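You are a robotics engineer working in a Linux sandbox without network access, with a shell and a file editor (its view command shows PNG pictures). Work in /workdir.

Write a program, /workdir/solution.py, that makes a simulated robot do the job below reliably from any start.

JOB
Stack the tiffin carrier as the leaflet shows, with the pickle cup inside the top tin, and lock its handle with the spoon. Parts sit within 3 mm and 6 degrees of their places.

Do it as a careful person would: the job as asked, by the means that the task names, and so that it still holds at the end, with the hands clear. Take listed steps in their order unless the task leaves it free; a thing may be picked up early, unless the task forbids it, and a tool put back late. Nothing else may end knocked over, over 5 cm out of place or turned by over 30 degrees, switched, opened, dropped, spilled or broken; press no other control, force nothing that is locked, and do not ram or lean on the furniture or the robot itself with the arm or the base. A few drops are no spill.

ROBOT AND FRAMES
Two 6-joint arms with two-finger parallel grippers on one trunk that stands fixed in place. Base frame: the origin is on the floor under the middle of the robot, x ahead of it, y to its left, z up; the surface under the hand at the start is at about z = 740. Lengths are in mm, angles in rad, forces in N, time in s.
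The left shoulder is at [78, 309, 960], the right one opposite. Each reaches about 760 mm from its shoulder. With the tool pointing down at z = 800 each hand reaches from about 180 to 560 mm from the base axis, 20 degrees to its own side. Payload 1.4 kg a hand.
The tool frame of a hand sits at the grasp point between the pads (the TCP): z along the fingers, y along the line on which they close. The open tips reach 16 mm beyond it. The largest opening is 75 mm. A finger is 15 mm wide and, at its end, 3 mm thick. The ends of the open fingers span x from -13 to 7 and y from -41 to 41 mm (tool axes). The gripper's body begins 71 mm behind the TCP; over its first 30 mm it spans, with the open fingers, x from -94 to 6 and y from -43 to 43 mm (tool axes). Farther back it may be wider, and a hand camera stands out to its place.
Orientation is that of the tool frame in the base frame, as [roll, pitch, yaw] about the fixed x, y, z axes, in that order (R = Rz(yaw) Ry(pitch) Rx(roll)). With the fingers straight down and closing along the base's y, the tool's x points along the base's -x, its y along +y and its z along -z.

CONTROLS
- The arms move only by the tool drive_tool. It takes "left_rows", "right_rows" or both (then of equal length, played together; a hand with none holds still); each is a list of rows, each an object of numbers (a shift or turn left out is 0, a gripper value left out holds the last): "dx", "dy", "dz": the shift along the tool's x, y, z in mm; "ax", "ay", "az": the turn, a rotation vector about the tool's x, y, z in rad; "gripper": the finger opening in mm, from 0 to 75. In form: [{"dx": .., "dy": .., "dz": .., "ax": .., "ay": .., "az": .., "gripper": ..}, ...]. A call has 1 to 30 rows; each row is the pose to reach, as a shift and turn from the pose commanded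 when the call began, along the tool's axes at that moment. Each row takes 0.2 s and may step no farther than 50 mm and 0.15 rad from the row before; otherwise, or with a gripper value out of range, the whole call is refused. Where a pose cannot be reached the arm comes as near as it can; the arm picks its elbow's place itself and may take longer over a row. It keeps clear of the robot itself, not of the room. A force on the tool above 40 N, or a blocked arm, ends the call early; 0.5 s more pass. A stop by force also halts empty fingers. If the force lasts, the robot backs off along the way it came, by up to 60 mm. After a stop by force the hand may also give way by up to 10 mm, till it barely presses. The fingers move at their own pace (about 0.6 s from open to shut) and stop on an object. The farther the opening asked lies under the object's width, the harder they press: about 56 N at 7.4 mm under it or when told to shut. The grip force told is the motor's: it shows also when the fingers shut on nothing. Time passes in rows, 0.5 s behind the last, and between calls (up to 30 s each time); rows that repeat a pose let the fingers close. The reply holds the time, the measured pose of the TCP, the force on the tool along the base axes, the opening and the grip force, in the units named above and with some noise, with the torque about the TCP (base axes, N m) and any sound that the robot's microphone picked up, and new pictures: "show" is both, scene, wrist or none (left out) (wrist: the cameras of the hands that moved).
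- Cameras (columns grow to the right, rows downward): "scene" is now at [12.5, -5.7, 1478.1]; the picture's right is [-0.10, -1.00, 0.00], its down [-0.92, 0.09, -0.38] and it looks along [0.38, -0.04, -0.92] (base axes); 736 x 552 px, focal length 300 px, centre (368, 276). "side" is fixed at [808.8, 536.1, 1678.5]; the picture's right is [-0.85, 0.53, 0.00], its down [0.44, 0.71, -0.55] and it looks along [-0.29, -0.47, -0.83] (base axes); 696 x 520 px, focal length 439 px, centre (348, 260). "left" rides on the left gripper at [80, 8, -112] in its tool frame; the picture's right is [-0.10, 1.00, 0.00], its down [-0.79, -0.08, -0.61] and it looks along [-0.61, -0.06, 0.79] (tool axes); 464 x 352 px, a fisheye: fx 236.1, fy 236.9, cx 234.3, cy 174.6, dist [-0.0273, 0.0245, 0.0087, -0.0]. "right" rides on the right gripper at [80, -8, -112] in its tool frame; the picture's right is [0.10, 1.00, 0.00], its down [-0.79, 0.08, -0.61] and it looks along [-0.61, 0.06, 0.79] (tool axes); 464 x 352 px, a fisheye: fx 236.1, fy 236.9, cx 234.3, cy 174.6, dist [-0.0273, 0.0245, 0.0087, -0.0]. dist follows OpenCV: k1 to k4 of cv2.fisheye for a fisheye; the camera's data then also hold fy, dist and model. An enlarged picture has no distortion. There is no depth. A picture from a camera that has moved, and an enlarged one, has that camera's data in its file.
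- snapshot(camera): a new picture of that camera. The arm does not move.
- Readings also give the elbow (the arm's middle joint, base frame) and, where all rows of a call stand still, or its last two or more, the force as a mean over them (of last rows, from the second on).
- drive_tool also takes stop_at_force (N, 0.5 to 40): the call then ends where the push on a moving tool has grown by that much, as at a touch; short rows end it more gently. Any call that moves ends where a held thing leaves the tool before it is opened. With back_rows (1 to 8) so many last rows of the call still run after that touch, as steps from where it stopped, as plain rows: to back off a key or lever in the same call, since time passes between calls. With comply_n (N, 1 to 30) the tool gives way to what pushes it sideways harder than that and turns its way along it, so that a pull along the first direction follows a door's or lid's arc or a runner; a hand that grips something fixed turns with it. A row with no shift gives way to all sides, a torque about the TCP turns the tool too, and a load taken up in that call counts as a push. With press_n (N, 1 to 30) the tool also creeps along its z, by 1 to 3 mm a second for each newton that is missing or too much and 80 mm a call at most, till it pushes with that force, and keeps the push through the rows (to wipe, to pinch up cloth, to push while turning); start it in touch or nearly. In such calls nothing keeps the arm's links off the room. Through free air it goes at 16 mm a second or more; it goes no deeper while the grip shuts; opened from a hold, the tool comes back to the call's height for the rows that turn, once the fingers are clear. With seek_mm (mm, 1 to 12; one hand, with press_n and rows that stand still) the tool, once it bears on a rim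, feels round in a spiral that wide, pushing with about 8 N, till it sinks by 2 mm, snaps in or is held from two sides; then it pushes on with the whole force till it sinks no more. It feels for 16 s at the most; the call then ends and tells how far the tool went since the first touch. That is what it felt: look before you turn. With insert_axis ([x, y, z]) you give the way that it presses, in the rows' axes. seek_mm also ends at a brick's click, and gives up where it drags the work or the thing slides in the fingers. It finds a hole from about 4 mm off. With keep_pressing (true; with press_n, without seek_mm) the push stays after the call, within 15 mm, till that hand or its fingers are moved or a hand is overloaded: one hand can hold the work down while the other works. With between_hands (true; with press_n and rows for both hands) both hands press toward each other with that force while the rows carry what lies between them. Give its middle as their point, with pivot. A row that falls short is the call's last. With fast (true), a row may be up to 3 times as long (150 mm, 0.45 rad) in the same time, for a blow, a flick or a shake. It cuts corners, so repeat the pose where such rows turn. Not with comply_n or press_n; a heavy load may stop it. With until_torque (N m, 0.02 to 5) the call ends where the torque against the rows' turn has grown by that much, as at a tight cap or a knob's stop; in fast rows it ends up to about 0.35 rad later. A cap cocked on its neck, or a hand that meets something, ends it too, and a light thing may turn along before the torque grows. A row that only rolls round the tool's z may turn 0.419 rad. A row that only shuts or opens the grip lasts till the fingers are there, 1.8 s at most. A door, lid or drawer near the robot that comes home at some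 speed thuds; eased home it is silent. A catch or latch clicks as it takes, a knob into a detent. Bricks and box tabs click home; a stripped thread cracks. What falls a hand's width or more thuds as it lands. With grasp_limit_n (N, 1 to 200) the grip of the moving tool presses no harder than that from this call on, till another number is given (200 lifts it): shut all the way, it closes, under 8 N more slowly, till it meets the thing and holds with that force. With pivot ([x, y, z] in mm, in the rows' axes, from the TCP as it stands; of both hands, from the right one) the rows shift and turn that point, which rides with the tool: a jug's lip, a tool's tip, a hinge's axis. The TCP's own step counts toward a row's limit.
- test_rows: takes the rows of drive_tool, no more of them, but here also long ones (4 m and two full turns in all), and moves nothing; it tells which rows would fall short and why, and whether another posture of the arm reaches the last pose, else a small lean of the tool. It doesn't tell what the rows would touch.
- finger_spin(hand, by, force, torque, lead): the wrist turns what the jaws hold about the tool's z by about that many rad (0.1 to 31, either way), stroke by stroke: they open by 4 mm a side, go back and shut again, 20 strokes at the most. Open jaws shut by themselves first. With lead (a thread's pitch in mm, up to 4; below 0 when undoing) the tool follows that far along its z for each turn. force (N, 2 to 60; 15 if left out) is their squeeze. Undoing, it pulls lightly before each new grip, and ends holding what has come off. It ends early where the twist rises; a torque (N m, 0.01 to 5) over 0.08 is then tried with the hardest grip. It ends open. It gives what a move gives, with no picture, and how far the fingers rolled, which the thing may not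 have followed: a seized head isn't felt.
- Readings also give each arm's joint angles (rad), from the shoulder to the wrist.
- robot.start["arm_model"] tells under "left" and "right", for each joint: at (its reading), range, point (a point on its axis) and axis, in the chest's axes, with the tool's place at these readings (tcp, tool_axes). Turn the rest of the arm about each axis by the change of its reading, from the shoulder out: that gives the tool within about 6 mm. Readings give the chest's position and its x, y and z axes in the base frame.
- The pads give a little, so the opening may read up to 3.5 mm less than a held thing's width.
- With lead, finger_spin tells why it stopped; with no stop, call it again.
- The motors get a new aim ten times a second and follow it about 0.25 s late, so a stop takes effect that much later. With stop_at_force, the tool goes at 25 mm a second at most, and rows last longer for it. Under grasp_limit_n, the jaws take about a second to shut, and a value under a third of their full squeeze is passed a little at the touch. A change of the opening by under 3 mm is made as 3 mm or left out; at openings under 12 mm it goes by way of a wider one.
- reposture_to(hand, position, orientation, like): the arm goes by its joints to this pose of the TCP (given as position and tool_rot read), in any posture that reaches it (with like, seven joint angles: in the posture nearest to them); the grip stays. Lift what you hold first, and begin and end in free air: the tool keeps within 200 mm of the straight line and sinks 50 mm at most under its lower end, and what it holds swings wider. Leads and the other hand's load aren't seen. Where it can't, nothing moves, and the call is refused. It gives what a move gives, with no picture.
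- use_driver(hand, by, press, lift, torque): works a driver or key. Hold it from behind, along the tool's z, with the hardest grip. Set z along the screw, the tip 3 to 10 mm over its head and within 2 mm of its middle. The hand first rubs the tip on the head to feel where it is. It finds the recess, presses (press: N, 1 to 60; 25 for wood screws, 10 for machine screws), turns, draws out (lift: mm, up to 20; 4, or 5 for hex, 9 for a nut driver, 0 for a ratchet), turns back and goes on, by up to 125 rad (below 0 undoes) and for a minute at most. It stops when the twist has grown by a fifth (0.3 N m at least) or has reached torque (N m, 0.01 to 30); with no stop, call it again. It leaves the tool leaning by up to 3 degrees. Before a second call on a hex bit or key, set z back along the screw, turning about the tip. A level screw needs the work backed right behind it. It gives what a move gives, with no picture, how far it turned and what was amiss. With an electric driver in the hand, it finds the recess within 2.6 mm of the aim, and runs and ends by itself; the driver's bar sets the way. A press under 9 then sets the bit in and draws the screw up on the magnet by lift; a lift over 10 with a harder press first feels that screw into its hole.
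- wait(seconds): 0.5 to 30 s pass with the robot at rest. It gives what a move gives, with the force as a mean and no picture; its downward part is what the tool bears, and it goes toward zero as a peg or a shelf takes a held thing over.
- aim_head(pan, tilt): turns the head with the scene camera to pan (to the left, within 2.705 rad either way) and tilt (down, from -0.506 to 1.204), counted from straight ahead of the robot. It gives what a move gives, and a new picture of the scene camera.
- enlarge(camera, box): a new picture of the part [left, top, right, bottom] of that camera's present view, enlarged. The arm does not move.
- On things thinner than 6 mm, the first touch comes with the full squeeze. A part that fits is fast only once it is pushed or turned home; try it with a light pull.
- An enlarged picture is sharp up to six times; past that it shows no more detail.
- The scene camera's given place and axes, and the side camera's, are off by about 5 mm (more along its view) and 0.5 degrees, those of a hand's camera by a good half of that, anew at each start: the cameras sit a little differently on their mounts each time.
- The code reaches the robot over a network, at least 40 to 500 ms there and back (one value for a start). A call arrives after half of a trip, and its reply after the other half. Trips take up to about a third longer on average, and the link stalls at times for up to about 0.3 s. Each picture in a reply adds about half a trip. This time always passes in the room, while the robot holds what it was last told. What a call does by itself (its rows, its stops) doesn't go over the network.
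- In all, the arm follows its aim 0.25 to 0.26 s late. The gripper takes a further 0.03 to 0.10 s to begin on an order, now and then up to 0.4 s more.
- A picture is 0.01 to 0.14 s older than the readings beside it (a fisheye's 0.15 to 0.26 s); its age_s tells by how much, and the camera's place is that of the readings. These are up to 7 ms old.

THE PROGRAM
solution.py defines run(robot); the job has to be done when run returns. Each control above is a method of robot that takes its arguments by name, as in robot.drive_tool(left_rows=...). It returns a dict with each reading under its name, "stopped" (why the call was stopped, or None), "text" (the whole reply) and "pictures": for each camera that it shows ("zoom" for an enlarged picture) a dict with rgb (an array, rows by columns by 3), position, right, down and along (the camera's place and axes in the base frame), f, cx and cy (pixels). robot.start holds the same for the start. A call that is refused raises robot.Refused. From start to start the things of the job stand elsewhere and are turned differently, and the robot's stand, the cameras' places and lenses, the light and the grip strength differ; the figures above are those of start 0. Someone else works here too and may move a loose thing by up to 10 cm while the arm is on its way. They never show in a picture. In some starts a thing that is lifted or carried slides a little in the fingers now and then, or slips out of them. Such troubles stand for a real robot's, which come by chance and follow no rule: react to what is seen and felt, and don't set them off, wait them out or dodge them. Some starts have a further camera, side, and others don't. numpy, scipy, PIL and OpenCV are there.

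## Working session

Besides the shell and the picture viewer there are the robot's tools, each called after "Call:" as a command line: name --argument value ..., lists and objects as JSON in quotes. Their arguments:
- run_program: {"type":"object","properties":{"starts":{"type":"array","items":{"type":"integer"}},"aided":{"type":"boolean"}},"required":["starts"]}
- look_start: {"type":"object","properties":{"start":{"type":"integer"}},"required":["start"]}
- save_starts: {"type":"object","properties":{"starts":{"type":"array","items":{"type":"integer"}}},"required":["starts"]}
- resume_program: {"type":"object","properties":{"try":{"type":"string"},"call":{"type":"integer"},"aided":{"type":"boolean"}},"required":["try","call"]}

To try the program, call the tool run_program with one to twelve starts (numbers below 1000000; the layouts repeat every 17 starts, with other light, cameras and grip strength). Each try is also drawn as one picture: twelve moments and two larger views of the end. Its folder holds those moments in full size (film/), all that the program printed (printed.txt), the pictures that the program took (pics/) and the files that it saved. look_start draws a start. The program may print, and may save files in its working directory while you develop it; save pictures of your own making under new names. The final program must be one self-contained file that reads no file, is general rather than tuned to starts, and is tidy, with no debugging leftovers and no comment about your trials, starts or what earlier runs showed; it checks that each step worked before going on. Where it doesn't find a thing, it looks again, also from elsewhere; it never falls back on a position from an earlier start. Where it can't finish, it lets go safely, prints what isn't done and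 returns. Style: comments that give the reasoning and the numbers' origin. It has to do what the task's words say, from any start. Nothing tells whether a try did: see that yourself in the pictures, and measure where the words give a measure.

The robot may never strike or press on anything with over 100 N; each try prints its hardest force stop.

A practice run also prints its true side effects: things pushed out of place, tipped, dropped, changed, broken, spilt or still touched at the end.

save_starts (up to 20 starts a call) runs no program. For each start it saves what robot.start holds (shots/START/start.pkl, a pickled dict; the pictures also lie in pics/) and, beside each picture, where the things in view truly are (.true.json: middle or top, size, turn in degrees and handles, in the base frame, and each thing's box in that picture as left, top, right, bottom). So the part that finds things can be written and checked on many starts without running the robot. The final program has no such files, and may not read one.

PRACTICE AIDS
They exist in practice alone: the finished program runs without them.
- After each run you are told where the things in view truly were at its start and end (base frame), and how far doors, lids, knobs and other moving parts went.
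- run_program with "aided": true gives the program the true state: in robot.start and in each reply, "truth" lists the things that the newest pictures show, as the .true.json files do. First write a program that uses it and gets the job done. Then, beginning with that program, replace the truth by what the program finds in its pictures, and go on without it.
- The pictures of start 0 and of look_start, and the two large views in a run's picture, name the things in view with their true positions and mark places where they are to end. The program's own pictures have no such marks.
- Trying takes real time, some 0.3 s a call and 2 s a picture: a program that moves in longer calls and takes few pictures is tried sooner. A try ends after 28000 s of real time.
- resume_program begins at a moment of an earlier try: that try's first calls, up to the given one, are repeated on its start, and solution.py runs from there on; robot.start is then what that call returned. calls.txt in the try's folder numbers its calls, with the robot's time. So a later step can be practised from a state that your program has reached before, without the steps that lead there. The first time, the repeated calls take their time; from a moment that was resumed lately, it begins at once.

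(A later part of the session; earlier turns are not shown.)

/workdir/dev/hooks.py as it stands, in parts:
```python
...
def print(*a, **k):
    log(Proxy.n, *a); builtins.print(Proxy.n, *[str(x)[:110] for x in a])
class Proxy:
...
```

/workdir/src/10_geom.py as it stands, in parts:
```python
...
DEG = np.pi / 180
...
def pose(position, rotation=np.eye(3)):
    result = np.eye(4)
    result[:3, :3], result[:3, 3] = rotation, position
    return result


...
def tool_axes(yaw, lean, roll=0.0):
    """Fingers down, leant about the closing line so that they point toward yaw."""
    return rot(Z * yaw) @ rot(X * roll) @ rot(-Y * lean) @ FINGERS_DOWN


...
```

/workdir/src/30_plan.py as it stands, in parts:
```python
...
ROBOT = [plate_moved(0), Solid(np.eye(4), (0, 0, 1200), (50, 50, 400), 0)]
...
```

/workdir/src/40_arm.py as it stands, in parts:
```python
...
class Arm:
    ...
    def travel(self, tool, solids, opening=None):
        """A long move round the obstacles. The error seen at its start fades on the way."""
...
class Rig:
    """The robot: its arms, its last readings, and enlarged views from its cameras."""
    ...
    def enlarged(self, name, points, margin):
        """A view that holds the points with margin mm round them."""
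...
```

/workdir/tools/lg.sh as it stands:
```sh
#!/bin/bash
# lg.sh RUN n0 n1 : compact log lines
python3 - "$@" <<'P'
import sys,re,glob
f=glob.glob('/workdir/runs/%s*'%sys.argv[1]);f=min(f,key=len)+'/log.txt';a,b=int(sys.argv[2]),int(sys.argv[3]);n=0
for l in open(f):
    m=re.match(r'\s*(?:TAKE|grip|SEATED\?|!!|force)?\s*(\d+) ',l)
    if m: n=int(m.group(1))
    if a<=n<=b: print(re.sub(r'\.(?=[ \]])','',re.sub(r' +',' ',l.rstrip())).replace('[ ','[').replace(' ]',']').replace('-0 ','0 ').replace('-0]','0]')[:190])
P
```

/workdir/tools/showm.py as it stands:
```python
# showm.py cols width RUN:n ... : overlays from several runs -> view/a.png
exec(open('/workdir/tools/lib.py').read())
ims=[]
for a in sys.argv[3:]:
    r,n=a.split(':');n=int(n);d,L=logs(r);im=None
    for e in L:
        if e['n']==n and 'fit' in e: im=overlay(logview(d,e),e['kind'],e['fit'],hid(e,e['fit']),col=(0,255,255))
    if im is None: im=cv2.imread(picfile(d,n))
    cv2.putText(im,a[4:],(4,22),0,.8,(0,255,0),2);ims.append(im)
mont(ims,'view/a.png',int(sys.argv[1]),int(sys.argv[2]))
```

```bash
cd /workdir; tools/lg.sh 046_start131 246 510 | cut -c1-170
```

```text
TAKE 246 t=426 cup left [262.9 369 740] -> [351.5 -0.7 842.7] lean 20 cost 3.0 None
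 grip 247 58 -> 57.8 shift [0 0 0] skew [0 0 0] sag [-0.8 -4.5 -2.1 -1.2 -3.1 1.8] F [-1.1 -0.5 -0.1]
 249 sight_part cup 0.98/0.98 [265 374 739] t1.1 y0 d[2 5 -1] r[0.6 -0.9 0] F[0 0 1] T 263 370 740 y-13 t0
 251 sight_part cup 1.00/1.00 [263 370.8 740.4] t0.1 y0 d[0.1 1.7 0.4] r[0 -0.1 0] F[0 0 1] T 263 370 740 y-13 t0
 253 sight_part cup 1.00/1.00 [263.5 367.8 740.3] t0.1 y0 d[0.5 -1.3 0.3] r[-0.1 0 0] F[-1 0 -1] T 263 370 740 y-13 t0
 255 sight_part cup 0.99/0.99 [262.7 370.6 739.4] t0.5 y0 d[-0.2 1.5 -0.6] r[0.5 0 0] F[1 0 1] T 263 370 740 y-13 t0
 grip 256 0 -> 44.8 shift [-0.9 -5.9 1.2] skew [-1.1 1 0] sag [2.5 -1.2 -1.2 -2.8 -1.7 -2.8] F [0.6 1.7 1.5]
 in hand off [-1.4 0 -0.1] [0 0 0]
 in hand off [-1.4 0 -0.1] [0 0 0]
 260 sight_part tin 0.75/0.58 [348.2 -3.7 839.8] t0.9 y-92 d[-3.3 -2.4 1.8] r[-0.5 -0.7 2.7] F[-4 4 -2] T 351 0 839 y85 t1
 in hand off [-1.4 0 -0.1] [0 0 0]
 262 sight_part tin 0.73/0.53 [352.4 -1.3 838.7] t0.5 y-95 d[0.9 -0.1 0.7] r[-0.4 0.3 0] F[3 -1 1] T 351 0 839 y85 t1
 in hand off [-1.4 0 -0.1] [0 0 0]
 264 sight_part tin 0.76/0.62 [353.4 -0.8 837.1] t0.3 y-94 d[1.9 0.4 -0.9] r[0 -0.3 0.4] F[0 0 2] T 351 0 839 y85 t1
 in hand off [-1.4 0 -0.1] [0 0 0]
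 266 sight_part tin 0.81/0.60 [352.1 -1.5 838.1] t0.2 y-94 d[0.5 -0.2 0.1] r[-0.1 -0.1 0.1] F[0 0 1] T 351 0 839 y85 t1
 in hand off [-1.4 0 -0.1] [0 0 0]
 269 sight_part tin 0.80/0.56 [351.4 -1.4 838.3] t0.1 y-95 d[-0.1 -0.1 0.3] r[0 0 0] F[-1 1 0] T 351 0 839 y85 t1
 grip 270 58 -> 58.3 shift [1.9 0.6 -1.9] skew [1 0.8 -3.3] sag [0.3 1.5 -1.2 -1 1.7 -1.5] F [-1.2 -0.3 0.2]
 274 examine frame 0.86/0.59 [351 0 740.2] t0.2 y-94 d[0 0 0.1] r[0 0 0] F[1 0 0] T 351 2 740 y-94 t0
 275 examine cup in tin 0.98/0.98 [353.3 1.5 842.7] t0.4 y-94 d[1.8 2.2 0] r[0.4 -0.4 0] F[1 0 0] T 352 3 844 y-178 t1
SEATED? 275 5 cup [1.8 2.2 0] [0.4 -0.4 0]
 -> False
TAKE 275 t=477 cup right [353.3 1.5 842.7] -> [351.4 -0.6 842.7] lean 20 cost 3.0 None
 grip 276 58 -> 58.1 shift [0 0 0] skew [0 0 0] sag [-0.6 -2.2 0 -0.6 1.5 0.7] F [0.4 -1.1 0.5]
 278 sight_part tin 0.93/0.83 [351.3 -1.8 836.1] t1.0 y-92 d[-0.2 -0.5 -1.9] r[0.4 1 2.3] F[-3 -3 -1] T 351 0 839 y85 t1
 280 sight_part tin 0.88/0.72 [352.5 -0.9 838.6] t0.2 y-95 d[1 0.4 0.5] r[0.1 -0.1 -0.2] F[-3 -2 0] T 351 0 839 y85 t1
 285 sight_part tin 0.88/0.65 [352 -0.9 838.2] t0.1 y-95 d[0.6 0.4 0.2] r[0 -0.1 0] F[-1 -1 0] T 351 0 839 y85 t1
 grip 286 0 -> 44.8 shift [-3.2 0.7 1.2] skew [-0.5 -0.8 -2.2] sag [-1.6 -2.4 -3.8 0.4 0.9 -0.1] F [-1.1 -1.7 -0.3]
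 in hand off [0.5 0 1.2] [0 0 0]
 290 sight_part tin 0.86/0.65 [350.9 -0.9 837.8] t0.1 y-95 d[-0.6 0.3 -0.2] r[0 0.1 0] F[-4 -2 -1] T 351 0 839 y85 t1
 in hand off [0.5 0 1.2] [0 0 0]
 295 sight_part tin 0.87/0.65 [351.9 -1.8 838.3] t0.0 y-95 d[0.4 -0.5 0.3] r[0 0 -0.1] F[0 0 1] T 351 0 839 y85 t1
 in hand off [0.5 0 1.2] [0 0 0]
 299 sight_part tin 0.90/0.65 [351.7 -1.4 837.6] t0.1 y-95 d[0.2 -0.1 -0.4] r[0 0 0] F[-2 -1 0] T 351 0 839 y85 t1
 in hand off [0.5 0 1.2] [0 0 0]
 303 sight_part tin 0.88/0.65 [351 -0.5 837.9] t0.2 y-94 d[-0.5 0.8 -0.1] r[-0.2 -0.1 0.2] F[0 0 4] T 351 0 839 y85 t1
 in hand off [0.5 0 1.2] [0 0 0]
 307 sight_part tin 0.88/0.66 [351.3 -1.1 838] t0.1 y-95 d[-0.2 0.2 -0.1] r[0.1 0.1 0] F[1 1 4] T 351 0 839 y85 t1
 in hand off [0.5 0 1.2] [0 0 0]
 311 sight_part tin 0.87/0.64 [351.2 -1.2 838.1] t0.1 y-94 d[-0.3 0.1 0.1] r[0.1 0.1 0.1] F[2 2 4] T 352 0 839 y85 t1
 in hand off [0.5 0 1.2] [0 0 0]
 315 sight_part tin 0.88/0.66 [351.5 -1.6 837.8] t0.1 y-95 d[0 -0.3 -0.2] r[-0.1 0 0] F[-1 -1 4] T 352 0 839 y85 t1
315 Trying again: the cup doesn't line up with its place
 grip 323 58 -> 57.8 shift [-3.2 0.7 1.2] skew [-0.5 -0.8 -2.2] sag [-1.2 -2.7 -3.1 2.8 0.6 0.7] F [-0.6 -0.9 1.1]
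 328 examine frame 0.90/0.61 [351.1 0.2 740.3] t0.2 y-94 d[0.1 0.3 0.1] r[0 0 0.1] F[2 -1 1] T 351 2 740 y-94 t0
 329 examine cup in tin 0.99/0.99 [354.1 0.7 842.7] t0.3 y-94 d[2.6 1 -0.1] r[0.3 -0.3 0] F[2 -1 1] T 353 2 844 y-178 t1
SEATED? 329 5 cup [2.6 1 -0.1] [0.3 -0.3 0]
 -> False
TAKE 329 t=577 cup right [354.1 0.7 842.7] -> [351.5 -0.4 842.8] lean 20 cost 4.8 None
 331 sight_part tin 0.93/0.81 [351.4 -1.1 836.6] t1.1 y-92 d[-0.2 -0.1 -1.5] r[0.5 1 2.4] F[-5 -4 -3] T 352 0 839 y85 t1
 335 sight_part tin 0.89/0.72 [352.6 -0.9 838.3] t0.2 y-95 d[1.1 0.1 0.2] r[0 -0.2 -0.2] F[-2 -2 -1] T 352 0 839 y85 t1
 339 sight_part tin 0.90/0.65 [351.7 -0.3 838.2] t0.1 y-94 d[0.1 0.7 0.2] r[0.1 0 0] F[0 0 0] T 352 0 839 y85 t1
 grip 340 0 -> 44.8 shift [-2.9 0.4 1.2] skew [-0.6 -0.8 -2.1] sag [-0.8 -0.8 -4.7 1.8 0 -0.7] F [-1.3 -0.8 -0.1]
 in hand off [0.3 0 0.2] [0 0 0]
 343 sight_part tin 0.86/0.64 [352.1 -1.7 837.7] t0.2 y-95 d[0.5 -0.7 -0.3] r[0.1 0.1 -0.1] F[3 3 1] T 352 0 839 y85 t1
 in hand off [0.3 0 0.2] [0 0 0]
 348 sight_part tin 0.88/0.65 [351.9 -1.1 838.4] t0.2 y-95 d[0.3 -0.1 0.3] r[-0.2 -0.1 -0.1] F[2 1 2] T 352 0 839 y85 t1
 in hand off [0.3 0 0.2] [0 0 0]
 352 sight_part tin 0.90/0.66 [350.8 -0.4 838] t0.1 y-94 d[-0.7 0.6 -0.1] r[-0.1 0.1 0.1] F[1 1 2] T 352 0 839 y85 t1
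 in hand off [0.3 0 0.2] [0 0 0]
 356 sight_part tin 0.87/0.64 [351.3 -1 837.9] t0.1 y-94 d[-0.2 0 -0.2] r[0.1 0.1 0.2] F[-2 -2 1] T 352 1 839 y85 t1
 in hand off [0.3 0 0.2] [0 0 0]
 360 sight_part tin 0.89/0.64 [351.3 -1 838.1] t0.1 y-94 d[-0.2 0 0] r[-0.1 0 0] F[0 -1 2] T 352 1 839 y85 t1
 in hand off [0.3 0 0.2] [0 0 0]
 364 sight_part tin 0.87/0.63 [351.3 -0.7 838] t0.0 y-94 d[-0.3 0.3 0] r[0 0.1 0] F[-1 -1 3] T 352 1 839 y85 t1
 in hand off [0.3 0 0.2] [0 0 0]
 368 sight_part tin 0.87/0.63 [351.1 -0.5 837.9] t0.0 y-94 d[-0.5 0.5 -0.2] r[0 0 0] F[0 -2 4] T 352 1 839 y85 t1
 grip 369 58 -> 57.8 shift [-1.9 -0.3 1.8] skew [-0.5 -1 -2.2] sag [-1.6 18.8 6.8 21.9 7.7 0] F [0.8 0.8 2.3]
 373 examine frame 0.89/0.60 [351.1 0.4 740.3] t0.2 y-94 d[0 0.1 0] r[0 0 0] F[1 0 1] T 351 2 740 y-94 t0
 374 examine cup in tin 1.00/1.00 [354.2 0.2 842.7] t0.4 y-94 d[2.7 0.4 -0.2] r[0.3 -0.3 0] F[1 0 1] T 353 2 844 y-179 t1
SEATED? 374 5 cup [2.7 0.4 -0.2] [0.3 -0.3 0]
 -> False
TAKE 374 t=658 cup right [354.2 0.2 842.7] -> [351.5 -0.2 842.8] lean 30 cost 5.1 None
 376 sight_part tin 0.92/0.83 [351.1 -0.1 835.6] t0.6 y-92 d[-0.4 0.8 -2.5] r[0.3 0.5 2.5] F[0 -1 1] T 352 1 839 y85 t1
 381 sight_part tin 0.90/0.73 [353.3 -0.8 838.7] t0.2 y-95 d[1.7 0.1 0.6] r[0.2 -0.1 -0.3] F[0 1 0] T 352 1 839 y85 t1
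 383 sight_part tin 0.84/0.56 [352.7 -1.2 838.2] t0.1 y-95 d[1.1 -0.3 0.1] r[0 0 -0.3] F[0 1 1] T 352 1 839 y85 t1
 387 sight_part tin 0.80/0.53 [351.5 -0.4 838.4] t0.1 y-94 d[0 0.5 0.3] r[0.1 0 0.3] F[-5 -3 -1] T 352 1 839 y85 t1
 389 sight_part tin 0.78/0.51 [350.4 -0.3 837.9] t0.0 y-94 d[-1.1 0.5 -0.3] r[0 0 0.1] F[0 0 -1] T 352 1 839 y85 t1
 grip 390 0 -> 44.8 shift [-3 -0.6 2] skew [-0.6 -0.4 -2.3] sag [-1.4 -2.4 -3.3 1.4 4.1 0.8] F [1.2 0.3 0.6]
 in hand off [0.1 0 -0.6] [0 0 0]
 393 sight_part tin 0.83/0.59 [351.2 -0.4 838.6] t0.1 y-94 d[-0.4 0.5 0.4] r[0 -0.1 0] F[1 0 -1] T 352 1 839 y85 t1
 in hand off [0.1 0 -0.6] [0 0 0]
 395 sight_part tin 0.85/0.57 [351.8 -0.9 837.3] t0.0 y-94 d[0.2 0 -0.8] r[0 0 0] F[0 0 2] T 352 1 839 y85 t1
 in hand off [0.1 0 -0.6] [0 0 0]
 399 sight_part tin 0.87/0.59 [351.6 -1.3 838.3] t0.1 y-94 d[0.1 -0.4 0.2] r[0 0.1 0] F[-2 -2 0] T 352 1 839 y85 t1
 in hand off [0.1 0 -0.6] [0 0 0]
 403 sight_part tin 0.86/0.58 [352.1 -1.5 838.1] t0.1 y-95 d[0.6 -0.6 -0.1] r[0 0 -0.1] F[-1 0 0] T 352 1 839 y85 t1
 in hand off [0.1 0 -0.6] [0 0 0]
 407 sight_part tin 0.88/0.59 [351.6 -1 838.1] t0.1 y-94 d[0.1 -0.1 -0.1] r[0 0 0.1] F[1 1 2] T 352 1 839 y85 t1
 grip 408 58 -> 57.8 shift [-3.6 0 2.3] skew [-0.5 -0.4 -2.2] sag [-1.2 4.7 2.1 13.5 -2.7 0.7] F [-0.8 0.4 0.3]
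 412 examine frame 0.88/0.60 [351.1 0.4 740.4] t0.2 y-94 d[0 0 0.1] r[0 0 0] F[1 0 0] T 351 2 740 y-94 t0
 413 examine cup in tin 1.00/1.00 [353.7 0.1 842.8] t0.3 y-94 d[2.2 0.3 -0.1] r[0.3 -0.3 0] F[1 0 0] T 352 2 844 y-179 t1
SEATED? 413 5 cup [2.2 0.3 -0.1] [0.3 -0.3 0]
 -> False
TAKE 413 t=725 cup left [353.7 0.1 842.8] -> [351.5 -0.2 842.9] lean 10 cost 5.1 None
 415 sight_part tin 0.84/0.72 [350 -2.5 839.3] t1.6 y-92 d[-1.5 -1.7 1.1] r[-0.6 -1.4 2.8] F[-2 4 0] T 352 1 839 y85 t1
 419 sight_part tin 0.86/0.67 [352.4 -0.5 838.6] t0.3 y-94 d[0.9 0.4 0.4] r[0.2 0.3 0.1] F[0 0 1] T 352 1 839 y85 t1
 422 sight_part tin 0.84/0.61 [352.4 0.2 837.9] t0.1 y-94 d[0.9 1 -0.2] r[0 0.1 0.2] F[-3 3 -1] T 352 1 839 y85 t1
 grip 423 0 -> 44.8 shift [2.2 -0.7 -1.3] skew [0.4 1.1 -3.1] sag [-2.5 -6.1 0.8 -0.5 1.9 0] F [1 -0.4 0.1]
 in hand off [1 0 0] [0 0 0]
 425 sight_part tin 0.85/0.63 [351.4 -1.8 839] t0.1 y-95 d[-0.1 -0.9 0.8] r[0 -0.1 -0.1] F[0 -1 -2] T 352 1 839 y85 t1
 in hand off [1 0 0] [0 0 0]
 429 sight_part tin 0.86/0.63 [351.8 -0.4 837.7] t0.1 y-94 d[0.2 0.4 -0.5] r[-0.1 0 0.1] F[1 -2 1] T 352 1 839 y85 t1
 in hand off [1 0 0] [0 0 0]
 433 sight_part tin 0.86/0.63 [351.5 -1 837.8] t0.1 y-94 d[0 -0.1 -0.3] r[0.1 -0.1 0] F[-2 3 0] T 352 1 839 y85 t1
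 grip 434 58 -> 57.8 shift [2.3 -0.1 -1.3] skew [0.4 1.2 -3.1] sag [2 -4.1 3.6 -2.4 -0.6 -1.9] F [-0.8 -0.2 0.2]
 438 examine frame 0.87/0.59 [351.1 0.4 740.4] t0.2 y-94 d[0 0 0.1] r[0 0 0] F[1 2 1] T 351 2 740 y-94 t0
 439 examine cup in tin 0.99/0.99 [353.2 -1 842.8] t0.2 y-94 d[1.8 -0.8 -0.2] r[0.2 -0.2 0] F[1 2 1] T 352 1 844 y-178 t1
SEATED? 439 5 cup [1.8 -0.8 -0.2] [0.2 -0.2 0]
 -> False
TAKE 439 t=772 cup left [353.2 -1 842.8] -> [351.5 -0.2 842.9] lean 20 cost 5.1 None
 441 sight_part tin 0.76/0.65 [349.8 -2.7 839.3] t1.0 y-92 d[-1.7 -1.8 1.1] r[-0.8 -0.6 2.9] F[-3 2 0] T 352 1 839 y85 t1
 444 sight_part tin 0.77/0.62 [352.9 -1.3 838.9] t0.2 y-94 d[1.4 -0.4 0.6] r[-0.2 -0.1 0.2] F[-2 1 0] T 352 1 839 y85 t1
 446 sight_part tin 0.76/0.61 [350.9 -0.9 838.6] t0.1 y-95 d[-0.6 -0.1 0.3] r[-0.1 0.1 -0.1] F[1 -1 -1] T 352 1 839 y85 t1
 449 sight_part tin 0.82/0.60 [352 -1.6 838.9] t0.3 y-94 d[0.5 -0.7 0.6] r[-0.1 -0.2 0.2] F[2 0 1] T 352 1 839 y85 t1
 grip 450 0 -> 44.3 shift [2.4 1.6 -2.4] skew [1.1 0.9 -3.2] sag [0.1 -4 1.7 -2.3 -0.2 -2.5] F [0.4 0.7 -0.3]
 in hand off [-0.7 0 0.4] [0 0 0]
 454 sight_part tin 0.80/0.58 [352.2 0.5 837.7] t0.1 y-94 d[0.7 1.4 -0.5] r[0.1 0.1 0.2] F[1 0 0] T 352 1 839 y85 t1
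 in hand off [-0.7 0 0.4] [0 0 0]
 459 sight_part tin 0.83/0.59 [350.8 -1.8 838.3] t0.1 y-95 d[-0.7 -0.9 0.1] r[-0.1 0 -0.3] F[1 -1 1] T 352 1 839 y85 t1
 in hand off [-0.7 0 0.4] [0 0 0]
 463 sight_part tin 0.81/0.58 [351.4 -1 837.8] t0.0 y-94 d[-0.1 -0.1 -0.5] r[0 0 0] F[-2 2 1] T 352 1 839 y85 t1
 in hand off [-0.7 0 0.4] [0 0 0]
 467 sight_part tin 0.81/0.58 [351.4 -0.6 838.1] t0.1 y-94 d[-0.1 0.3 -0.2] r[0 0.1 0] F[1 0 3] T 352 1 839 y85 t1
 in hand off [-0.7 0 0.4] [0 0 0]
 471 sight_part tin 0.81/0.58 [351.6 -0.9 838.1] t0.0 y-95 d[0.1 0 -0.2] r[0 0 0] F[-1 0 3] T 352 1 839 y85 t1
 in hand off [-0.7 0 0.4] [0 0 0]
 475 sight_part tin 0.79/0.57 [351.1 -1.4 838.1] t0.1 y-95 d[-0.4 -0.5 -0.1] r[0 0 0] F[-1 2 4] T 352 1 839 y85 t1
 in hand off [-0.7 0 0.4] [0 0 0]
 479 sight_part tin 0.79/0.57 [352.3 -0.3 838.3] t0.1 y-94 d[0.8 0.6 0.1] r[-0.1 0 0.2] F[0 -1 6] T 352 0 839 y85 t1
 grip 480 58 -> 58.3 shift [2 0.8 -1.2] skew [1.1 0.6 -3.2] sag [-2.1 16 15.4 4.3 1.5 -2] F [0.4 -0.5 1.4]
 484 examine frame 0.86/0.58 [351.3 0.3 740.5] t0.2 y-94 d[0.2 -0.1 0] r[0 0 0] F[1 0 0] T 351 2 740 y-94 t0
 485 examine cup in tin 0.99/0.99 [353.9 -0.5 842.7] t0.2 y-94 d[2.3 -0.1 -0.2] r[0.2 -0.1 0] F[1 0 0] T 353 1 844 y-178 t1
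SEATED? 485 5 cup [2.3 -0.1 -0.2] [0.2 -0.1 0]
 -> False
TAKE 485 t=856 cup right [353.9 -0.5 842.7] -> [351.6 -0.3 843] lean 10 cost 5.4 None
 487 sight_part tin 0.94/0.80 [350.1 -1.7 837.1] t1.7 y-92 d[-1.5 -0.7 -1.2] r[0.4 1.7 2.3] F[-3 -3 -1] T 352 1 839 y85 t1
 489 sight_part tin 0.90/0.71 [353.2 -1.2 838.6] t0.1 y-95 d[1.5 -0.2 0.3] r[0.1 0 -0.1] F[0 -1 1] T 352 1 839 y85 t1
 494 sight_part tin 0.84/0.61 [351.5 -0.4 838.3] t0.0 y-95 d[-0.1 0.6 0.1] r[0 0 0] F[-2 -2 0] T 352 1 839 y85 t1
 grip 495 0 -> 44.3 shift [-2.8 0.9 0.9] skew [-0.5 -1.7 -2.1] sag [-1.2 -4.9 -1.8 2.4 -0.1 0.3] F [0.8 0.9 -0.6]
 in hand off [0.4 0 0.2] [0 0 0]
 498 sight_part tin 0.87/0.65 [351.4 -0.7 838.4] t0.2 y-94 d[-0.3 0.3 0.1] r[-0.1 -0.1 0] F[0 -2 0] T 352 1 839 y85 t1
 in hand off [0.4 0 0.2] [0 0 0]
 501 sight_part tin 0.86/0.63 [351.9 -1.5 838] t0.1 y-95 d[0.2 -0.5 -0.2] r[-0.1 0.1 0] F[-3 -3 -1] T 352 1 839 y85 t1
 grip 502 58 -> 58.3 shift [-2.6 1.1 1] skew [-0.3 -1.6 -2.2] sag [-1.2 -0.2 -4.6 3.5 -0.3 1.3] F [-1.2 -1.7 -0.6]
 506 examine frame 0.87/0.59 [351.3 0.3 740.5] t0.2 y-94 d[0 0 0] r[0 0 0] F[0 0 1] T 351 2 740 y-94 t0
 507 examine cup in tin 0.98/0.98 [353 -0.5 842.8] t0.4 y-94 d[1.4 -0.2 -0.2] r[0.4 -0.1 0] F[0 0 1] T 352 1 844 y-179 t1
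SEATED? 507 5 cup [1.4 -0.2 -0.2] [0.4 -0.1 0]
 -> True
TAKE 508 t=893 lid right [284 -152.6 740] -> [351.7 -1 868.6] lean 20 cost 2.9 None
 grip 509 36 -> 35.1 shift [0 0 0] skew [0 0 0] sag [-0.6 -0.1 -2.3 1.8 -0.2 0.6] F [2.2 -0.6 0.7]
```

```bash
cd /workdir; tools/lg.sh 046_start126 362 380 | cut -c1-170; echo; tools/lg.sh 046_start130 100 128 | cut -c1-170; echo; tools/lg.sh 046_start132 228 248 | cut -c1-170
```

```text
 363 watch lid 0.94/0.49 [438.5 0.5 892.7] t0.2 y48 d[-0.7 0.6 0.4] r[0 0 0] F[1 2 1] T 439 -6 893 y72 t0
 363 watch frame 0.85/0.57 [414.4 1.5 740] t0.1 y-92 d[0.1 0 0] r[0 0 0] F[1 2 1] T 415 -5 740 y-92 t0
 368 watch lid 0.96/0.49 [413.9 2.6 892.2] t0.1 y48 d[-1.5 0.8 0.8] r[-0.1 0.3 0] F[3 4 1] T 415 -4 892 y72 t0
 368 watch frame 0.85/0.53 [414.5 1.4 740] t0.1 y-92 d[0.1 -0.1 0] r[0 0 0] F[3 4 1] T 415 -5 740 y-92 t0
 370 watch lid in tin 0.78/0.46 [415 2.7 883] t0.6 y48 d[0.5 0.5 -0.1] r[-0.1 -0.4 0] F[0 1 2] T 415 -4 883 y72 t1
 370 watch frame 0.78/0.44 [414.6 1.6 740] t0.1 y-92 d[0.1 0.1 0] r[0 0 0.2] F[0 1 2] T 415 -5 740 y-92 t0
 !! 372 stopped in row 6 (right hand): the force on the tool passed its limit at 40 N (the readings are from after the stop); the commanded pose is now the measured one [
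 grip 374 36 -> 36.3 shift [-3.5 7.9 1.3] skew [0.1 -1.1 0] sag [1 -0.7 -8.5 0.8 -1.1 -1.2] F [-3 -0.7 1.3]
 378 examine frame 0.78/0.52 [414.8 1.8 740] t0.1 y-92 d[0.2 0.2 0] r[0 0 0] F[2 -1 2] T 415 -5 740 y-92 t0
 379 examine lid in tin 0.99/0.99 [415.1 1 868.1] t0.1 y-92 d[0.3 -0.9 0] r[-0.2 0 0] F[2 -1 2] T 415 -6 868 y73 t0
SEATED? 379 6 lid [0.3 -0.9 0] [-0.2 0 0]
 -> True
TAKE 380 t=648 handle right [414 -364 740] -> [414.7 1.6 888.1] lean 30 cost 6.1 along

 103 watch tin 0.91/0.81 [351.9 10.8 945.9] t3.1 y-92 d[1.5 7.8 -0.9] r[2.2 -0.4 1] F[4 -2 2] T 350 3 946 y88 t3
 103 watch frame 0.86/0.69 [350.2 -0.4 740] t0.2 y-94 d[0 -0.1 0] r[0 0 0] F[4 -2 2] T 348 -7 740 y-94 t0
 108 watch tin 0.92/0.83 [348.3 -0.4 921.4] t0.4 y-94 d[-1.3 -0.9 -0.5] r[-0.1 0 -0.4] F[-3 0 -3] T 347 -7 922 y86 t1
 108 watch frame 0.91/0.58 [350.2 -0.5 740] t0.2 y-93 d[0 0 0] r[0 0 0.1] F[-3 0 -3] T 348 -7 740 y-94 t0
 112 watch tin 0.93/0.83 [350 -0.2 918.4] t0.4 y-94 d[-0.5 -0.5 -0.1] r[0 0 -0.2] F[-2 1 -2] T 348 -7 919 y86 t1
 112 watch frame 0.90/0.58 [350.2 -0.4 740] t0.2 y-93 d[0 0.1 0] r[0 0 0] F[-2 1 -2] T 348 -7 740 y-94 t0
 117 watch tin 0.93/0.83 [351.5 -0.7 924.2] t0.1 y-93 d[1 0.6 -0.1] r[0.1 0 0.2] F[1 -1 -1] T 349 -7 925 y86 t1
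 117 watch frame 0.86/0.57 [350.3 -0.5 740] t0.2 y-93 d[0 0 0] r[0 0 0.1] F[1 -1 -1] T 348 -7 740 y-94 t0
 119 watch tin 0.93/0.82 [350 -0.5 923.2] t0.3 y-93 d[0 0 0.2] r[0 0 0.1] F[1 0 -1] T 348 -7 924 y87 t1
 119 watch frame 0.90/0.59 [350.3 -0.5 740] t0.2 y-93 d[0 0 0] r[0 0 0] F[1 0 -1] T 348 -7 740 y-94 t0
 122 watch tin 0.94/0.83 [349.8 -0.7 898.4] t0.2 y-94 d[-0.2 -0.1 -0.2] r[-0.1 0 -0.1] F[0 0 -1] T 348 -7 899 y86 t1
 122 watch frame 0.85/0.50 [350.2 -0.5 740] t0.2 y-93 d[0 0 0] r[0 0 -0.1] F[0 0 -1] T 348 -7 740 y-94 t0
 127 watch tin 0.94/0.84 [349.9 -12.5 885.6] t5.1 y-93 d[-1.2 -1.6 3.4] r[-0.9 2 0.5] F[2 1 10] T 348 -17 886 y87 t5
 127 watch frame 0.46/0.28 [351.8 -2.5 740] t0.2 y-93 d[1.6 -2 0] r[0 0 0] F[2 1 10] T 347 -13 744 y-94 t3
127 Trying again: the tin doesn't line up with its place

 228 sight_load tin 0.96/0.69 [265 421.4 771.3] t1.4 y73 d[0.8 -1.4 1.9] r[0.1 -1.9 -1.3] F[0 0 -3] T 279 416 771 y-108 t1
 in hand off [0.3 -0.7 -1.4] [2.2 0 0.6]
 231 sight_load tin 0.97/0.70 [351.5 2.3 943.1] t1.2 y-91 d[-0.2 0.1 0.1] r[0.1 0.2 -0.1] F[-4 4 -4] T 349 -3 945 y90 t1
 in hand off [0.4 -0.8 -1.5] [2.3 0.2 0.6]
 232 watch tin 0.95/0.84 [337.4 2.3 945.4] t1.1 y-90 d[-14.2 0 2.3] r[-1.9 -1.1 1.1] F[-4 4 -4] T 349 -3 945 y90 t1
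 232 watch frame 0.83/0.44 [352 -0.2 740] t0.1 y-91 d[-0.1 0.1 0] r[0 0 0.1] F[-4 4 -4] T 363 -6 740 y-92 t0
 237 watch tin 0.94/0.84 [350.4 0.5 922.8] t0.4 y-92 d[-0.4 0.6 0] r[0.2 0.1 -0.1] F[-7 5 -4] T 362 -5 923 y88 t0
 237 watch frame 0.86/0.47 [352 -0.2 740] t0.1 y-91 d[0 0 0] r[0 0 -0.1] F[-7 5 -4] T 363 -6 740 y-92 t0
 240 watch tin 0.95/0.85 [352.1 -0.2 922.2] t0.1 y-92 d[0 -0.7 -0.6] r[0.1 0 0] F[3 -2 0] T 364 -6 922 y89 t0
 240 watch frame 0.84/0.46 [352 -0.3 740] t0.1 y-91 d[0 0 0] r[0 0 0] F[3 -2 0] T 363 -6 740 y-92 t0
 242 watch tin 0.97/0.85 [352.5 -0.5 898.1] t0.2 y-91 d[0.2 0.5 -0.3] r[-0.1 0.1 0.2] F[3 -2 0] T 364 -6 898 y89 t0
 242 watch frame 0.83/0.43 [352.2 -0.2 740] t0.1 y-91 d[0.2 0.1 0] r[0 0 0] F[3 -2 0] T 363 -6 740 y-92 t0
 247 watch tin 0.94/0.83 [356.6 -13 885.7] t5.0 y-93 d[-1 0.1 3.9] r[-1.1 1.5 -1.1] F[1 1 9] T 368 -16 886 y88 t5
 247 watch frame 0.56/0.30 [355.5 -3 740] t0.1 y-91 d[3.3 -2.8 0] r[0 0 0] F[1 1 9] T 366 -12 744 y-94 t3
247 Trying again: the tin doesn't line up with its place
```

```bash
cd /workdir; python3 tools/showm.py 2 760 046_start130:122 046_start130:127 046_start132:242 046_start132:247; sed -n '120,128p' runs/046_start130/calls.txt | cut -c1-250
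```

```text
120 238.1 s drive_tool
121 240.8 s drive_tool
122 241.2 s enlarge
123 244.4 s drive_tool
124 247.1 s drive_tool
125 249.8 s drive_tool
126 252.5 s drive_tool
127 252.9 s enlarge
128 256.2 s drive_tool
```

View /workdir/view/a.png

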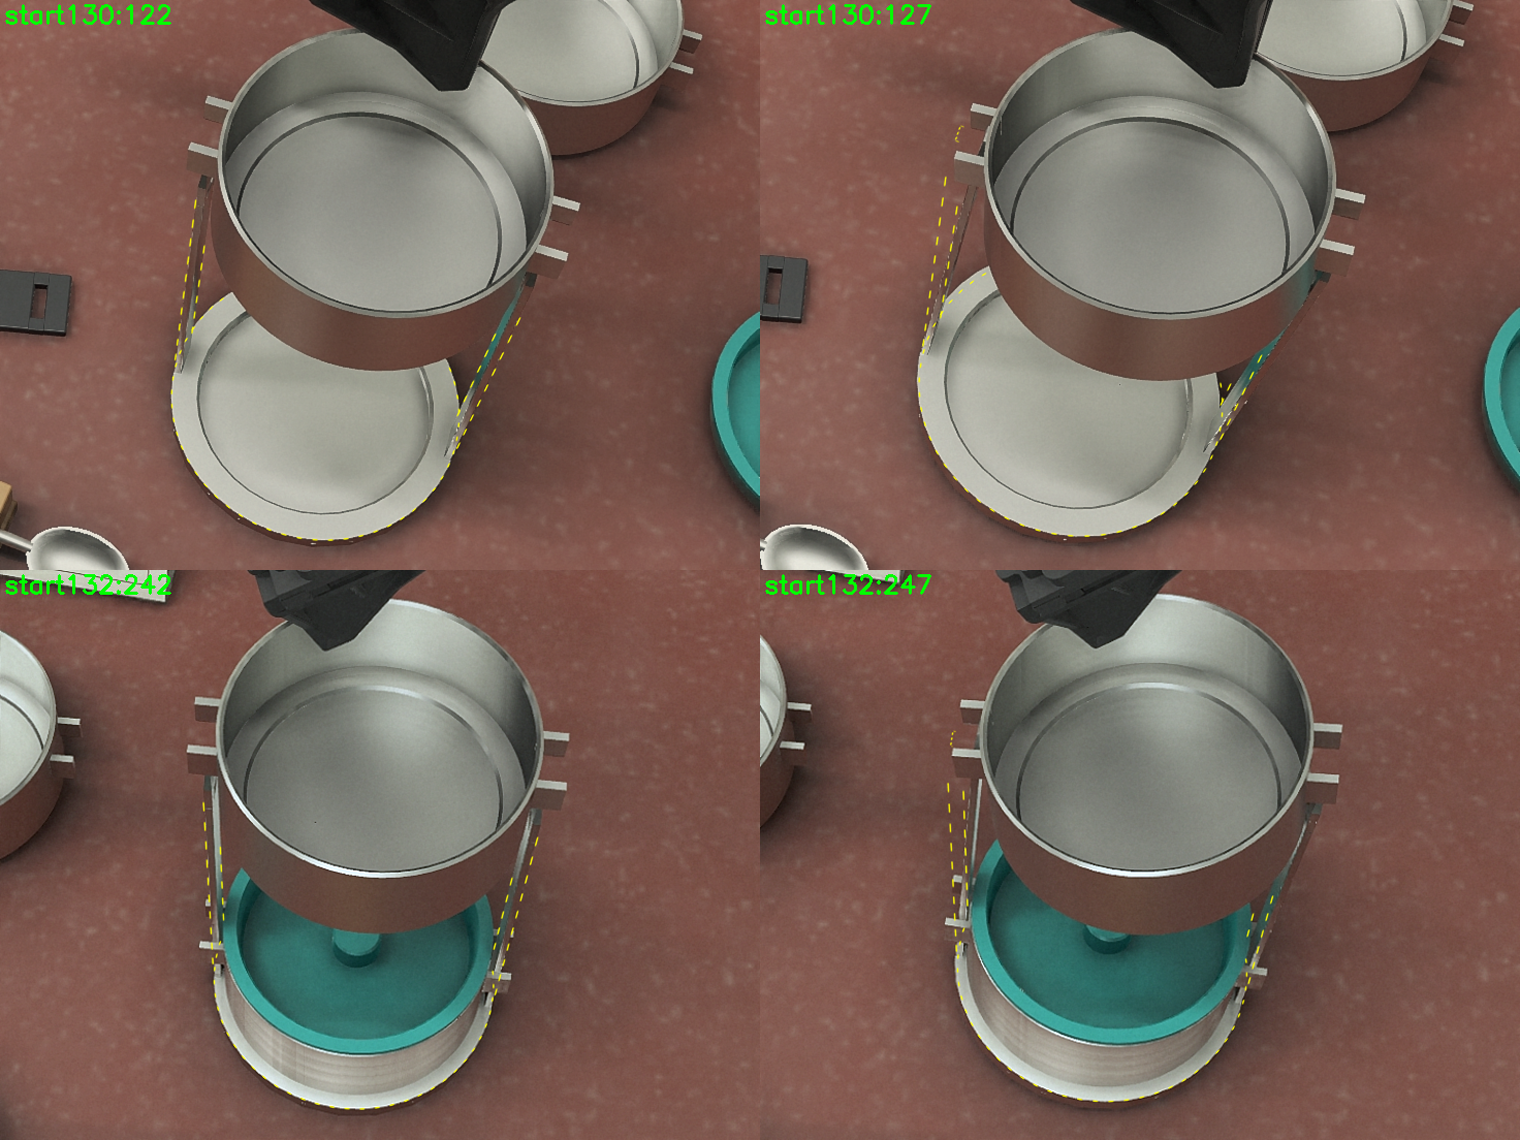

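```bash
cd /workdir; grep TAKE runs/046_start130/log.txt | head -4 | cut -c1-150; grep TAKE runs/046_start132/log.txt | sed -n 5,6p | cut -c1-150;  grep TAKE runs/044_start98/log.txt | sed -n 4,7p | cut -c1-150; cat mk.sh; cat tools/resume.py; grep -n "def tool_axes" -A8 src/10_geom.py; ls exp | tail -3; grep -n "^class Grasp" -A95 src/30_plan.py
```

```text
TAKE 27 t=11 lid right [379.4 -46.4 740. ] -> [ 324. -328.  740.] lean 10 cost 0.5 None
TAKE 56 t=85 frame left [525.5 150.1 740. ] -> [350.  -0. 740.] lean 30 cost 0.5 -90
TAKE 89 t=155 tin left [449.3 359.3 740. ] -> [350.3  -0.4 745. ] lean 40 cost 3.1 [ 1.4 -1. ]
TAKE 145 t=292 tin left [449.1 357.6 739.9] -> [350.9  -3.2 744.9] lean 20 cost 3.5 [ 1.9 -1. ]
TAKE 216 t=398 tin left [267.  423.6 740. ] -> [352.1  -0.3 791.4] lean 20 cost 5.6 [ 1.9 -1. ]
TAKE 269 t=513 tin left [268.1 423.  739.9] -> [355.1  -1.8 791.4] lean 20 cost 6.1 [ 2.1 -1. ]
TAKE 171 t=250 tin left [ 448.3 -163.6  740. ] -> [351.5  70.7 791.3] lean 40 cost 4.3 [ 1.2 -1. ]
TAKE 228 t=354 tin left [ 446.7 -163.   739.9] -> [352.1  67.4 791.2] lean 30 cost 4.7 [ 1.4 -1. ]
TAKE 277 t=441 lid right [ 513.1 -347.8  740. ] -> [352.8  67.1 821.5] lean 30 cost 4.1 None
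TAKE 333 t=537 tin left [449.5 184.2 740. ] -> [352.6  67.5 837.6] lean 30 cost 3.9 [ 2.3 -1. ]
#!/bin/bash
# mk.sh [extra dev files]: solution.py = src + dev hooks (+extras); mk.sh final: src only
cd /workdir
if [ "$1" = final ]; then cat src/*.py > solution.py; else cat src/*.py dev/hooks.py "$@" > solution.py; fi
python3 -c "import solution"
# resume.py RUN CALL [exp.py] : builds solution.py to go on from a saved job state
import sys,glob,pickle,base64,os
d=min(glob.glob('/workdir/runs/%s*'%sys.argv[1]),key=len);S=pickle.load(open(d+'/states.pkl','rb'));n=int(sys.argv[2])
if n not in S: sys.exit('states at %s'%sorted(S))
open('/workdir/exp/res.py','w').write('BLOB, BLOB_N = %r, %d\ndef _run(robot):\n    job = revive(robot, BLOB, BLOB_N)\n    go_on(job)\ndef go_on(job): job.finish()\n'%(base64.b64encode(S[n]),n))
os.system('/workdir/mk.sh exp/res.py '+' '.join(sys.argv[3:]))
76:def tool_axes(yaw, lean, roll=0.0):
77-    """Fingers down, leant about the closing line so that they point toward yaw."""
78-    return rot(Z * yaw) @ rot(X * roll) @ rot(-Y * lean) @ FINGERS_DOWN
79-
80-
81-def offset(a, b):
82-    """The shift and the turn, along the base axes, that lead from the pose a to the pose b."""
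83-    return b[:3, 3] - a[:3, 3], rotvec(b[:3, :3] @ a[:3, :3].T)
84-
e9.py
peek.py
res.py
170:class Grasp:
171-    """A way to hold a part. Grasps of one family differ only by the part's symmetry."""
172-
173-    def __init__(self, kind, family, point, depth, yaw, lean, cost, roll=0.0, span=None):
174-        """The fingers' lowest corner lies depth under the point, their overlap centred on it."""
175-        self.family, self.lean, self.cost = (family, lean), lean, cost
176-        self.width, self.opening = span or SPANS[kind]
177-        axes = tool_axes(yaw, lean, roll)
178-        down, ahead = rot(Y * lean) @ Z, rot(Y * lean) @ X
179-        outline = np.array([(5, 0, -64), (5, 0, 16), (-7, 0, 16), (-50, 0, -31)], float)
180-        rise = (outline[1] - outline) @ down
181-        middle = (np.interp(depth, rise[1::-1], outline[1::-1] @ ahead)
182-                  + np.interp(depth, rise[1:], outline[1:] @ ahead)) / 2
183-        self.pad = middle * ahead + (outline[1] @ down - depth) * down
184-        self.tool = pose(point - axes @ self.pad, axes)  # in the part's axes
185-        # The way in has two stops: just over the part, and before that one drawn back along
186-        # the fingers, from where the hand's camera sees the part beyond the fingertips.
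187-        top = POST_TOP if kind == "frame" else HEIGHT[kind]
188-        back = -Z / np.cos(lean)
189-        over = (back if kind == "frame" else -down) * (top - point[2] + depth + 8)
190-        self.way_in = np.array([pose(over + 32 * back), pose(over), np.eye(4)])
191-
192-
193-# The opening that the fingers read on each part, and the opening with which they come to it.
194-SPANS = {"tin": (3.2, 22), "frame": (2.7, 24), "lid": (18.4, 36), "cup": (44.5, 58),
195-         "handle": (17.5, 38), "spoon": (4.5, 15)}
196-
197-
198-def grasps_of(kind):
199-    """Ways to hold a part, each with a cost; a strong lean is for reach only."""
200-    def leans(*degrees, best=15):
201-        return [(d * DEG, ((d - best) / 22) ** 2) for d in degrees]
202-
203-    grasps, half_turns = [], (0, np.pi)
204-    if kind == "tin":  # by the wall, clear of the lugs
205-        for angle, flip, way, (lean, cost) in itertools.product(
206-                np.arange(50, 131, 10) * DEG, half_turns, (-1, 1), leans(*range(0, 61, 10))):
207-            # At the strongest lean, only a shallow hold keeps the hand's camera off the table.
208-            z, depth, cost = (41, 15, cost) if lean < 55 * DEG else (44, 9, cost + 8)
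209-            grasps.append(Grasp(kind, (angle, way), rot(Z * (angle + flip)) @ (54, 0, z), depth,
210-                                angle + flip + way * np.pi / 2, lean, cost))
211-    elif kind == "frame":  # by a post's faces or its edges, under the window
212-        for flip, (lean, cost) in itertools.product(half_turns, leans(0, 10, 20, 30, 40, 50)):
213-            post = rot(Z * flip) @ (POST_X, 0, 150)
214-            for yaw in (-90, 90):
215-                grasps.append(Grasp(kind, yaw, post, 16, flip + yaw * DEG, lean, cost))
216-            for yaw in (0, 180):
217-                grasps.append(Grasp(kind, yaw, post, 16, flip + yaw * DEG, lean, cost + 2,
218-                                    span=(13.5, 36)))
219-    elif kind in ROUND:  # the lid by its knob, the cup across
220-        z, depth = (10.5, 5.5) if kind == "lid" else (19, 8)
221-        for yaw, (lean, cost) in itertools.product(
222-                np.arange(0, 360, 10) * DEG, leans(10, 20, 30, 38, 46)):
223-            grasps.append(Grasp(kind, None, Z * z, depth, yaw, lean, cost))
224-    elif kind == "bowl":
225-        # The spoon by its bowl's rim, where it can pivot up and down. The fingers have to meet
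226-        # it squarely: 20 degrees askew, it rolls out from between them. Upright, they hide it.
227-        for roll, (lean, cost) in itertools.product((-5, 0, 5), leans(0, 10, 20, 30, best=30)):
228-            grasps.append(Grasp("spoon", roll, X * BOWL, 13, np.pi, lean,
229-                                cost + abs(roll) / 3, roll * DEG, span=(26.5, 42)))
230-    elif kind == "handle":  # by the top of the arch, across it or from end to end
231-        for flip, (lean, cost) in itertools.product(half_turns, leans(0, 10, 20, 30, 40, best=5)):
232-            grasps += [Grasp(kind, "across", Z * 41, 9, flip + np.pi / 2, lean, cost),
233-                       Grasp(kind, "along", Z * 39, 8, flip, lean, cost + 3, span=(63, 75))]
234-    else:
235-        # The spoon by its shank, as near the bowl as the rest's block at x = 31 allows; rolled
236-        # where the robot's plate is in the way. It may be let go 7.5 degrees off the flat on
237-        # which it lay, and still settles on that; so much a family spans. The wrist can't roll
238-        # at the stack as far as the last family does, which leaves the spoon on its next flat.
239-        families = [(roll, roll - 7.5) for roll in np.arange(-30, 8, 7.5)] + [(-15, -45, -52.5)]
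240-        for rolls, (lean, cost) in itertools.product(families, leans(0, 10, 20, 30, best=22)):
241-            grasps += [Grasp(kind, rolls, X * 18, 4.5, np.pi, lean, cost + ((roll + 8) / 25) ** 2,
242-                             -roll * DEG) for roll in rolls]
243-    return grasps
244-
245-
246-GRASPS = {kind: grasps_of(kind) for kind in [*HEIGHT, "bowl"]}
247-LEAST_ROOM, LEAST_GAP = 0.14, 5.0  # rad to a joint's end, mm to an obstacle
248-
249-
250-def strain(hand, sweeps, balls, solids):
251-    """Cost of each of many short moves (moves, poses, 4, 4); infinite where one can't be made.
252-
253-    The tool is up to 6 degrees from where it reads, so joints need room left to correct that.
254-    """
255-    room = joint_room(hand, sweeps).min(axis=1)
256-    cost = np.full(len(sweeps), np.inf)
257-    able = room > LEAST_ROOM
258-    if able.any():
259-        gap = clearance(hand, sweeps[able].reshape(-1, 4, 4), balls, solids)
260-        gap = gap.reshape(able.sum(), -1).min(axis=1)
261-        bend = joints_for(hand, sweeps[able])[..., 2].min(axis=1)
262-        spare = (UPPER_ARM + FOREARM) * (1 - np.cos(bend / 2))  # reach left, in mm
263-        cost[able] = np.where((gap > LEAST_GAP) & (spare > 6),
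264-                              3 * np.exp((LEAST_ROOM - room[able]) / 0.09)
265-                              + 4 * np.exp((LEAST_GAP - np.maximum(gap, 0)) / 6)
```

```bash
cd /workdir; cat > exp/e32.py <<'E'
def _run(robot):
    rig = Rig(robot)
    L, R = rig.arms['left'], rig.arms['right']
    builtins.print('left', robot.start['left_position'], robot.start['left_tool_rot'], robot.start['left_wrist_force'], robot.start['left_ft_torque'], robot.start['left_joint angles'])
    lug = np.array([[346, -62, 915.]])
    rig.enlarged('scene', lug, 25)
    R.travel(pose((346, -165, 880), tool_axes(90 * DEG, 55 * DEG)), ROBOT)
    rig.enlarged('right', lug, 40)
    builtins.print([(t['name'], t['centre'], t['yaw'], t['tilt']) for t in Proxy.last['truth'] if t['centre'][2] > 800])
E
./mk.sh exp/e32.py
```

```text
(no output)
```

Call:
resume_program --try "046_start130" --call 123 --aided true

```text
start 130: the program ran to its end; ended at 253 s after 6 calls; force stops 0; side effects: tiffin tin0 is still touched; picture: runs/047_start130/film.png
truly, at the start (base frame, mm): tiffin frame middle [523.0, 144.0, 829.0], turned -121.0 degrees; tiffin tin middle [447.0, 353.0, 764.0], turned -94.0 degrees; tin lid middle [301.0, 364.0, 750.0], turned -106.0 degrees; tiffin tin middle [549.0, -73.0, 764.0], turned 84.0 degrees; tin lid middle [377.0, -53.0, 750.0], turned -103.0 degrees; tiffin tin middle [535.0, 531.0, 764.0], turned 146.0 degrees; tin lid middle [395.0, -218.0, 750.0], turned 8.0 degrees; pickle cup middle [344.0, 506.0, 752.0], turned -25.0 degrees; carrying handle middle [353.0, 175.0, 763.0], turned -80.0 degrees; locking spoon middle [257.0, 147.0, 761.0], turned -96.0 degrees; spoon rest middle [258.0, 153.0, 752.0], turned -96.0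 degrees
truly, at the end (base frame, mm): tiffin frame middle [348.0, -13.0, 832.0], turned -94.0 degrees; tiffin tin middle [350.0, -18.0, 911.0], turned 86.0 degrees; tin lid middle [301.0, 364.0, 750.0], turned -106.0 degrees; tiffin tin middle [549.0, -73.0, 764.0], turned 84.0 degrees; tin lid middle [320.0, -333.0, 750.0], turned -122.0 degrees; tiffin tin middle [535.0, 531.0, 764.0], turned 146.0 degrees; tin lid middle [395.0, -218.0, 750.0], turned 8.0 degrees; pickle cup middle [344.0, 506.0, 752.0], turned -25.0 degrees; carrying handle middle [353.0, 175.0, 763.0], turned -80.0 degrees; locking spoon middle [257.0, 147.0, 761.0], turned -96.0 degrees; spoon rest middle [258.0, 153.0, 752.0], turned -96.0 degrees
left [406.1, -23.4, 928.1] [3.114, 0.799, 1.298] [2.8, -0.6, 5.4] [-0.09, 0.28, -0.1] [0.576, 0.567, 0.0, 1.391, 0.852, 0.829, -1.126]
[('tiffin frame', [348.0, -13.0, 832.0], -94.0, 4), ('tiffin tin', [350.0, -18.0, 911.0], 86.0, 5)]
 cpu 1
```

```bash
cd /workdir; ls runs/047_start130/pics; python3 -c "
from PIL import Image; import glob
fs=sorted(glob.glob('runs/047_start130/pics/*zoom*.png')+glob.glob('runs/047_start130/pics/*zoom*.jpg'))
ims=[Image.open(f).convert('RGB') for f in fs]; ims=[i.resize((700,int(700*i.height/i.width))) for i in ims]
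o=Image.new('RGB',(700*len(ims),max(i.height for i in ims)))
for k,i in enumerate(ims): o.paste(i,(700*k,0))
o.save('view/a.png')"
```

```text
154_scene.json
154_scene.png
155_left.json
155_left.png
156_right.json
156_right.png
157_zoom.json
157_zoom.png
159_zoom.json
159_zoom.png
```

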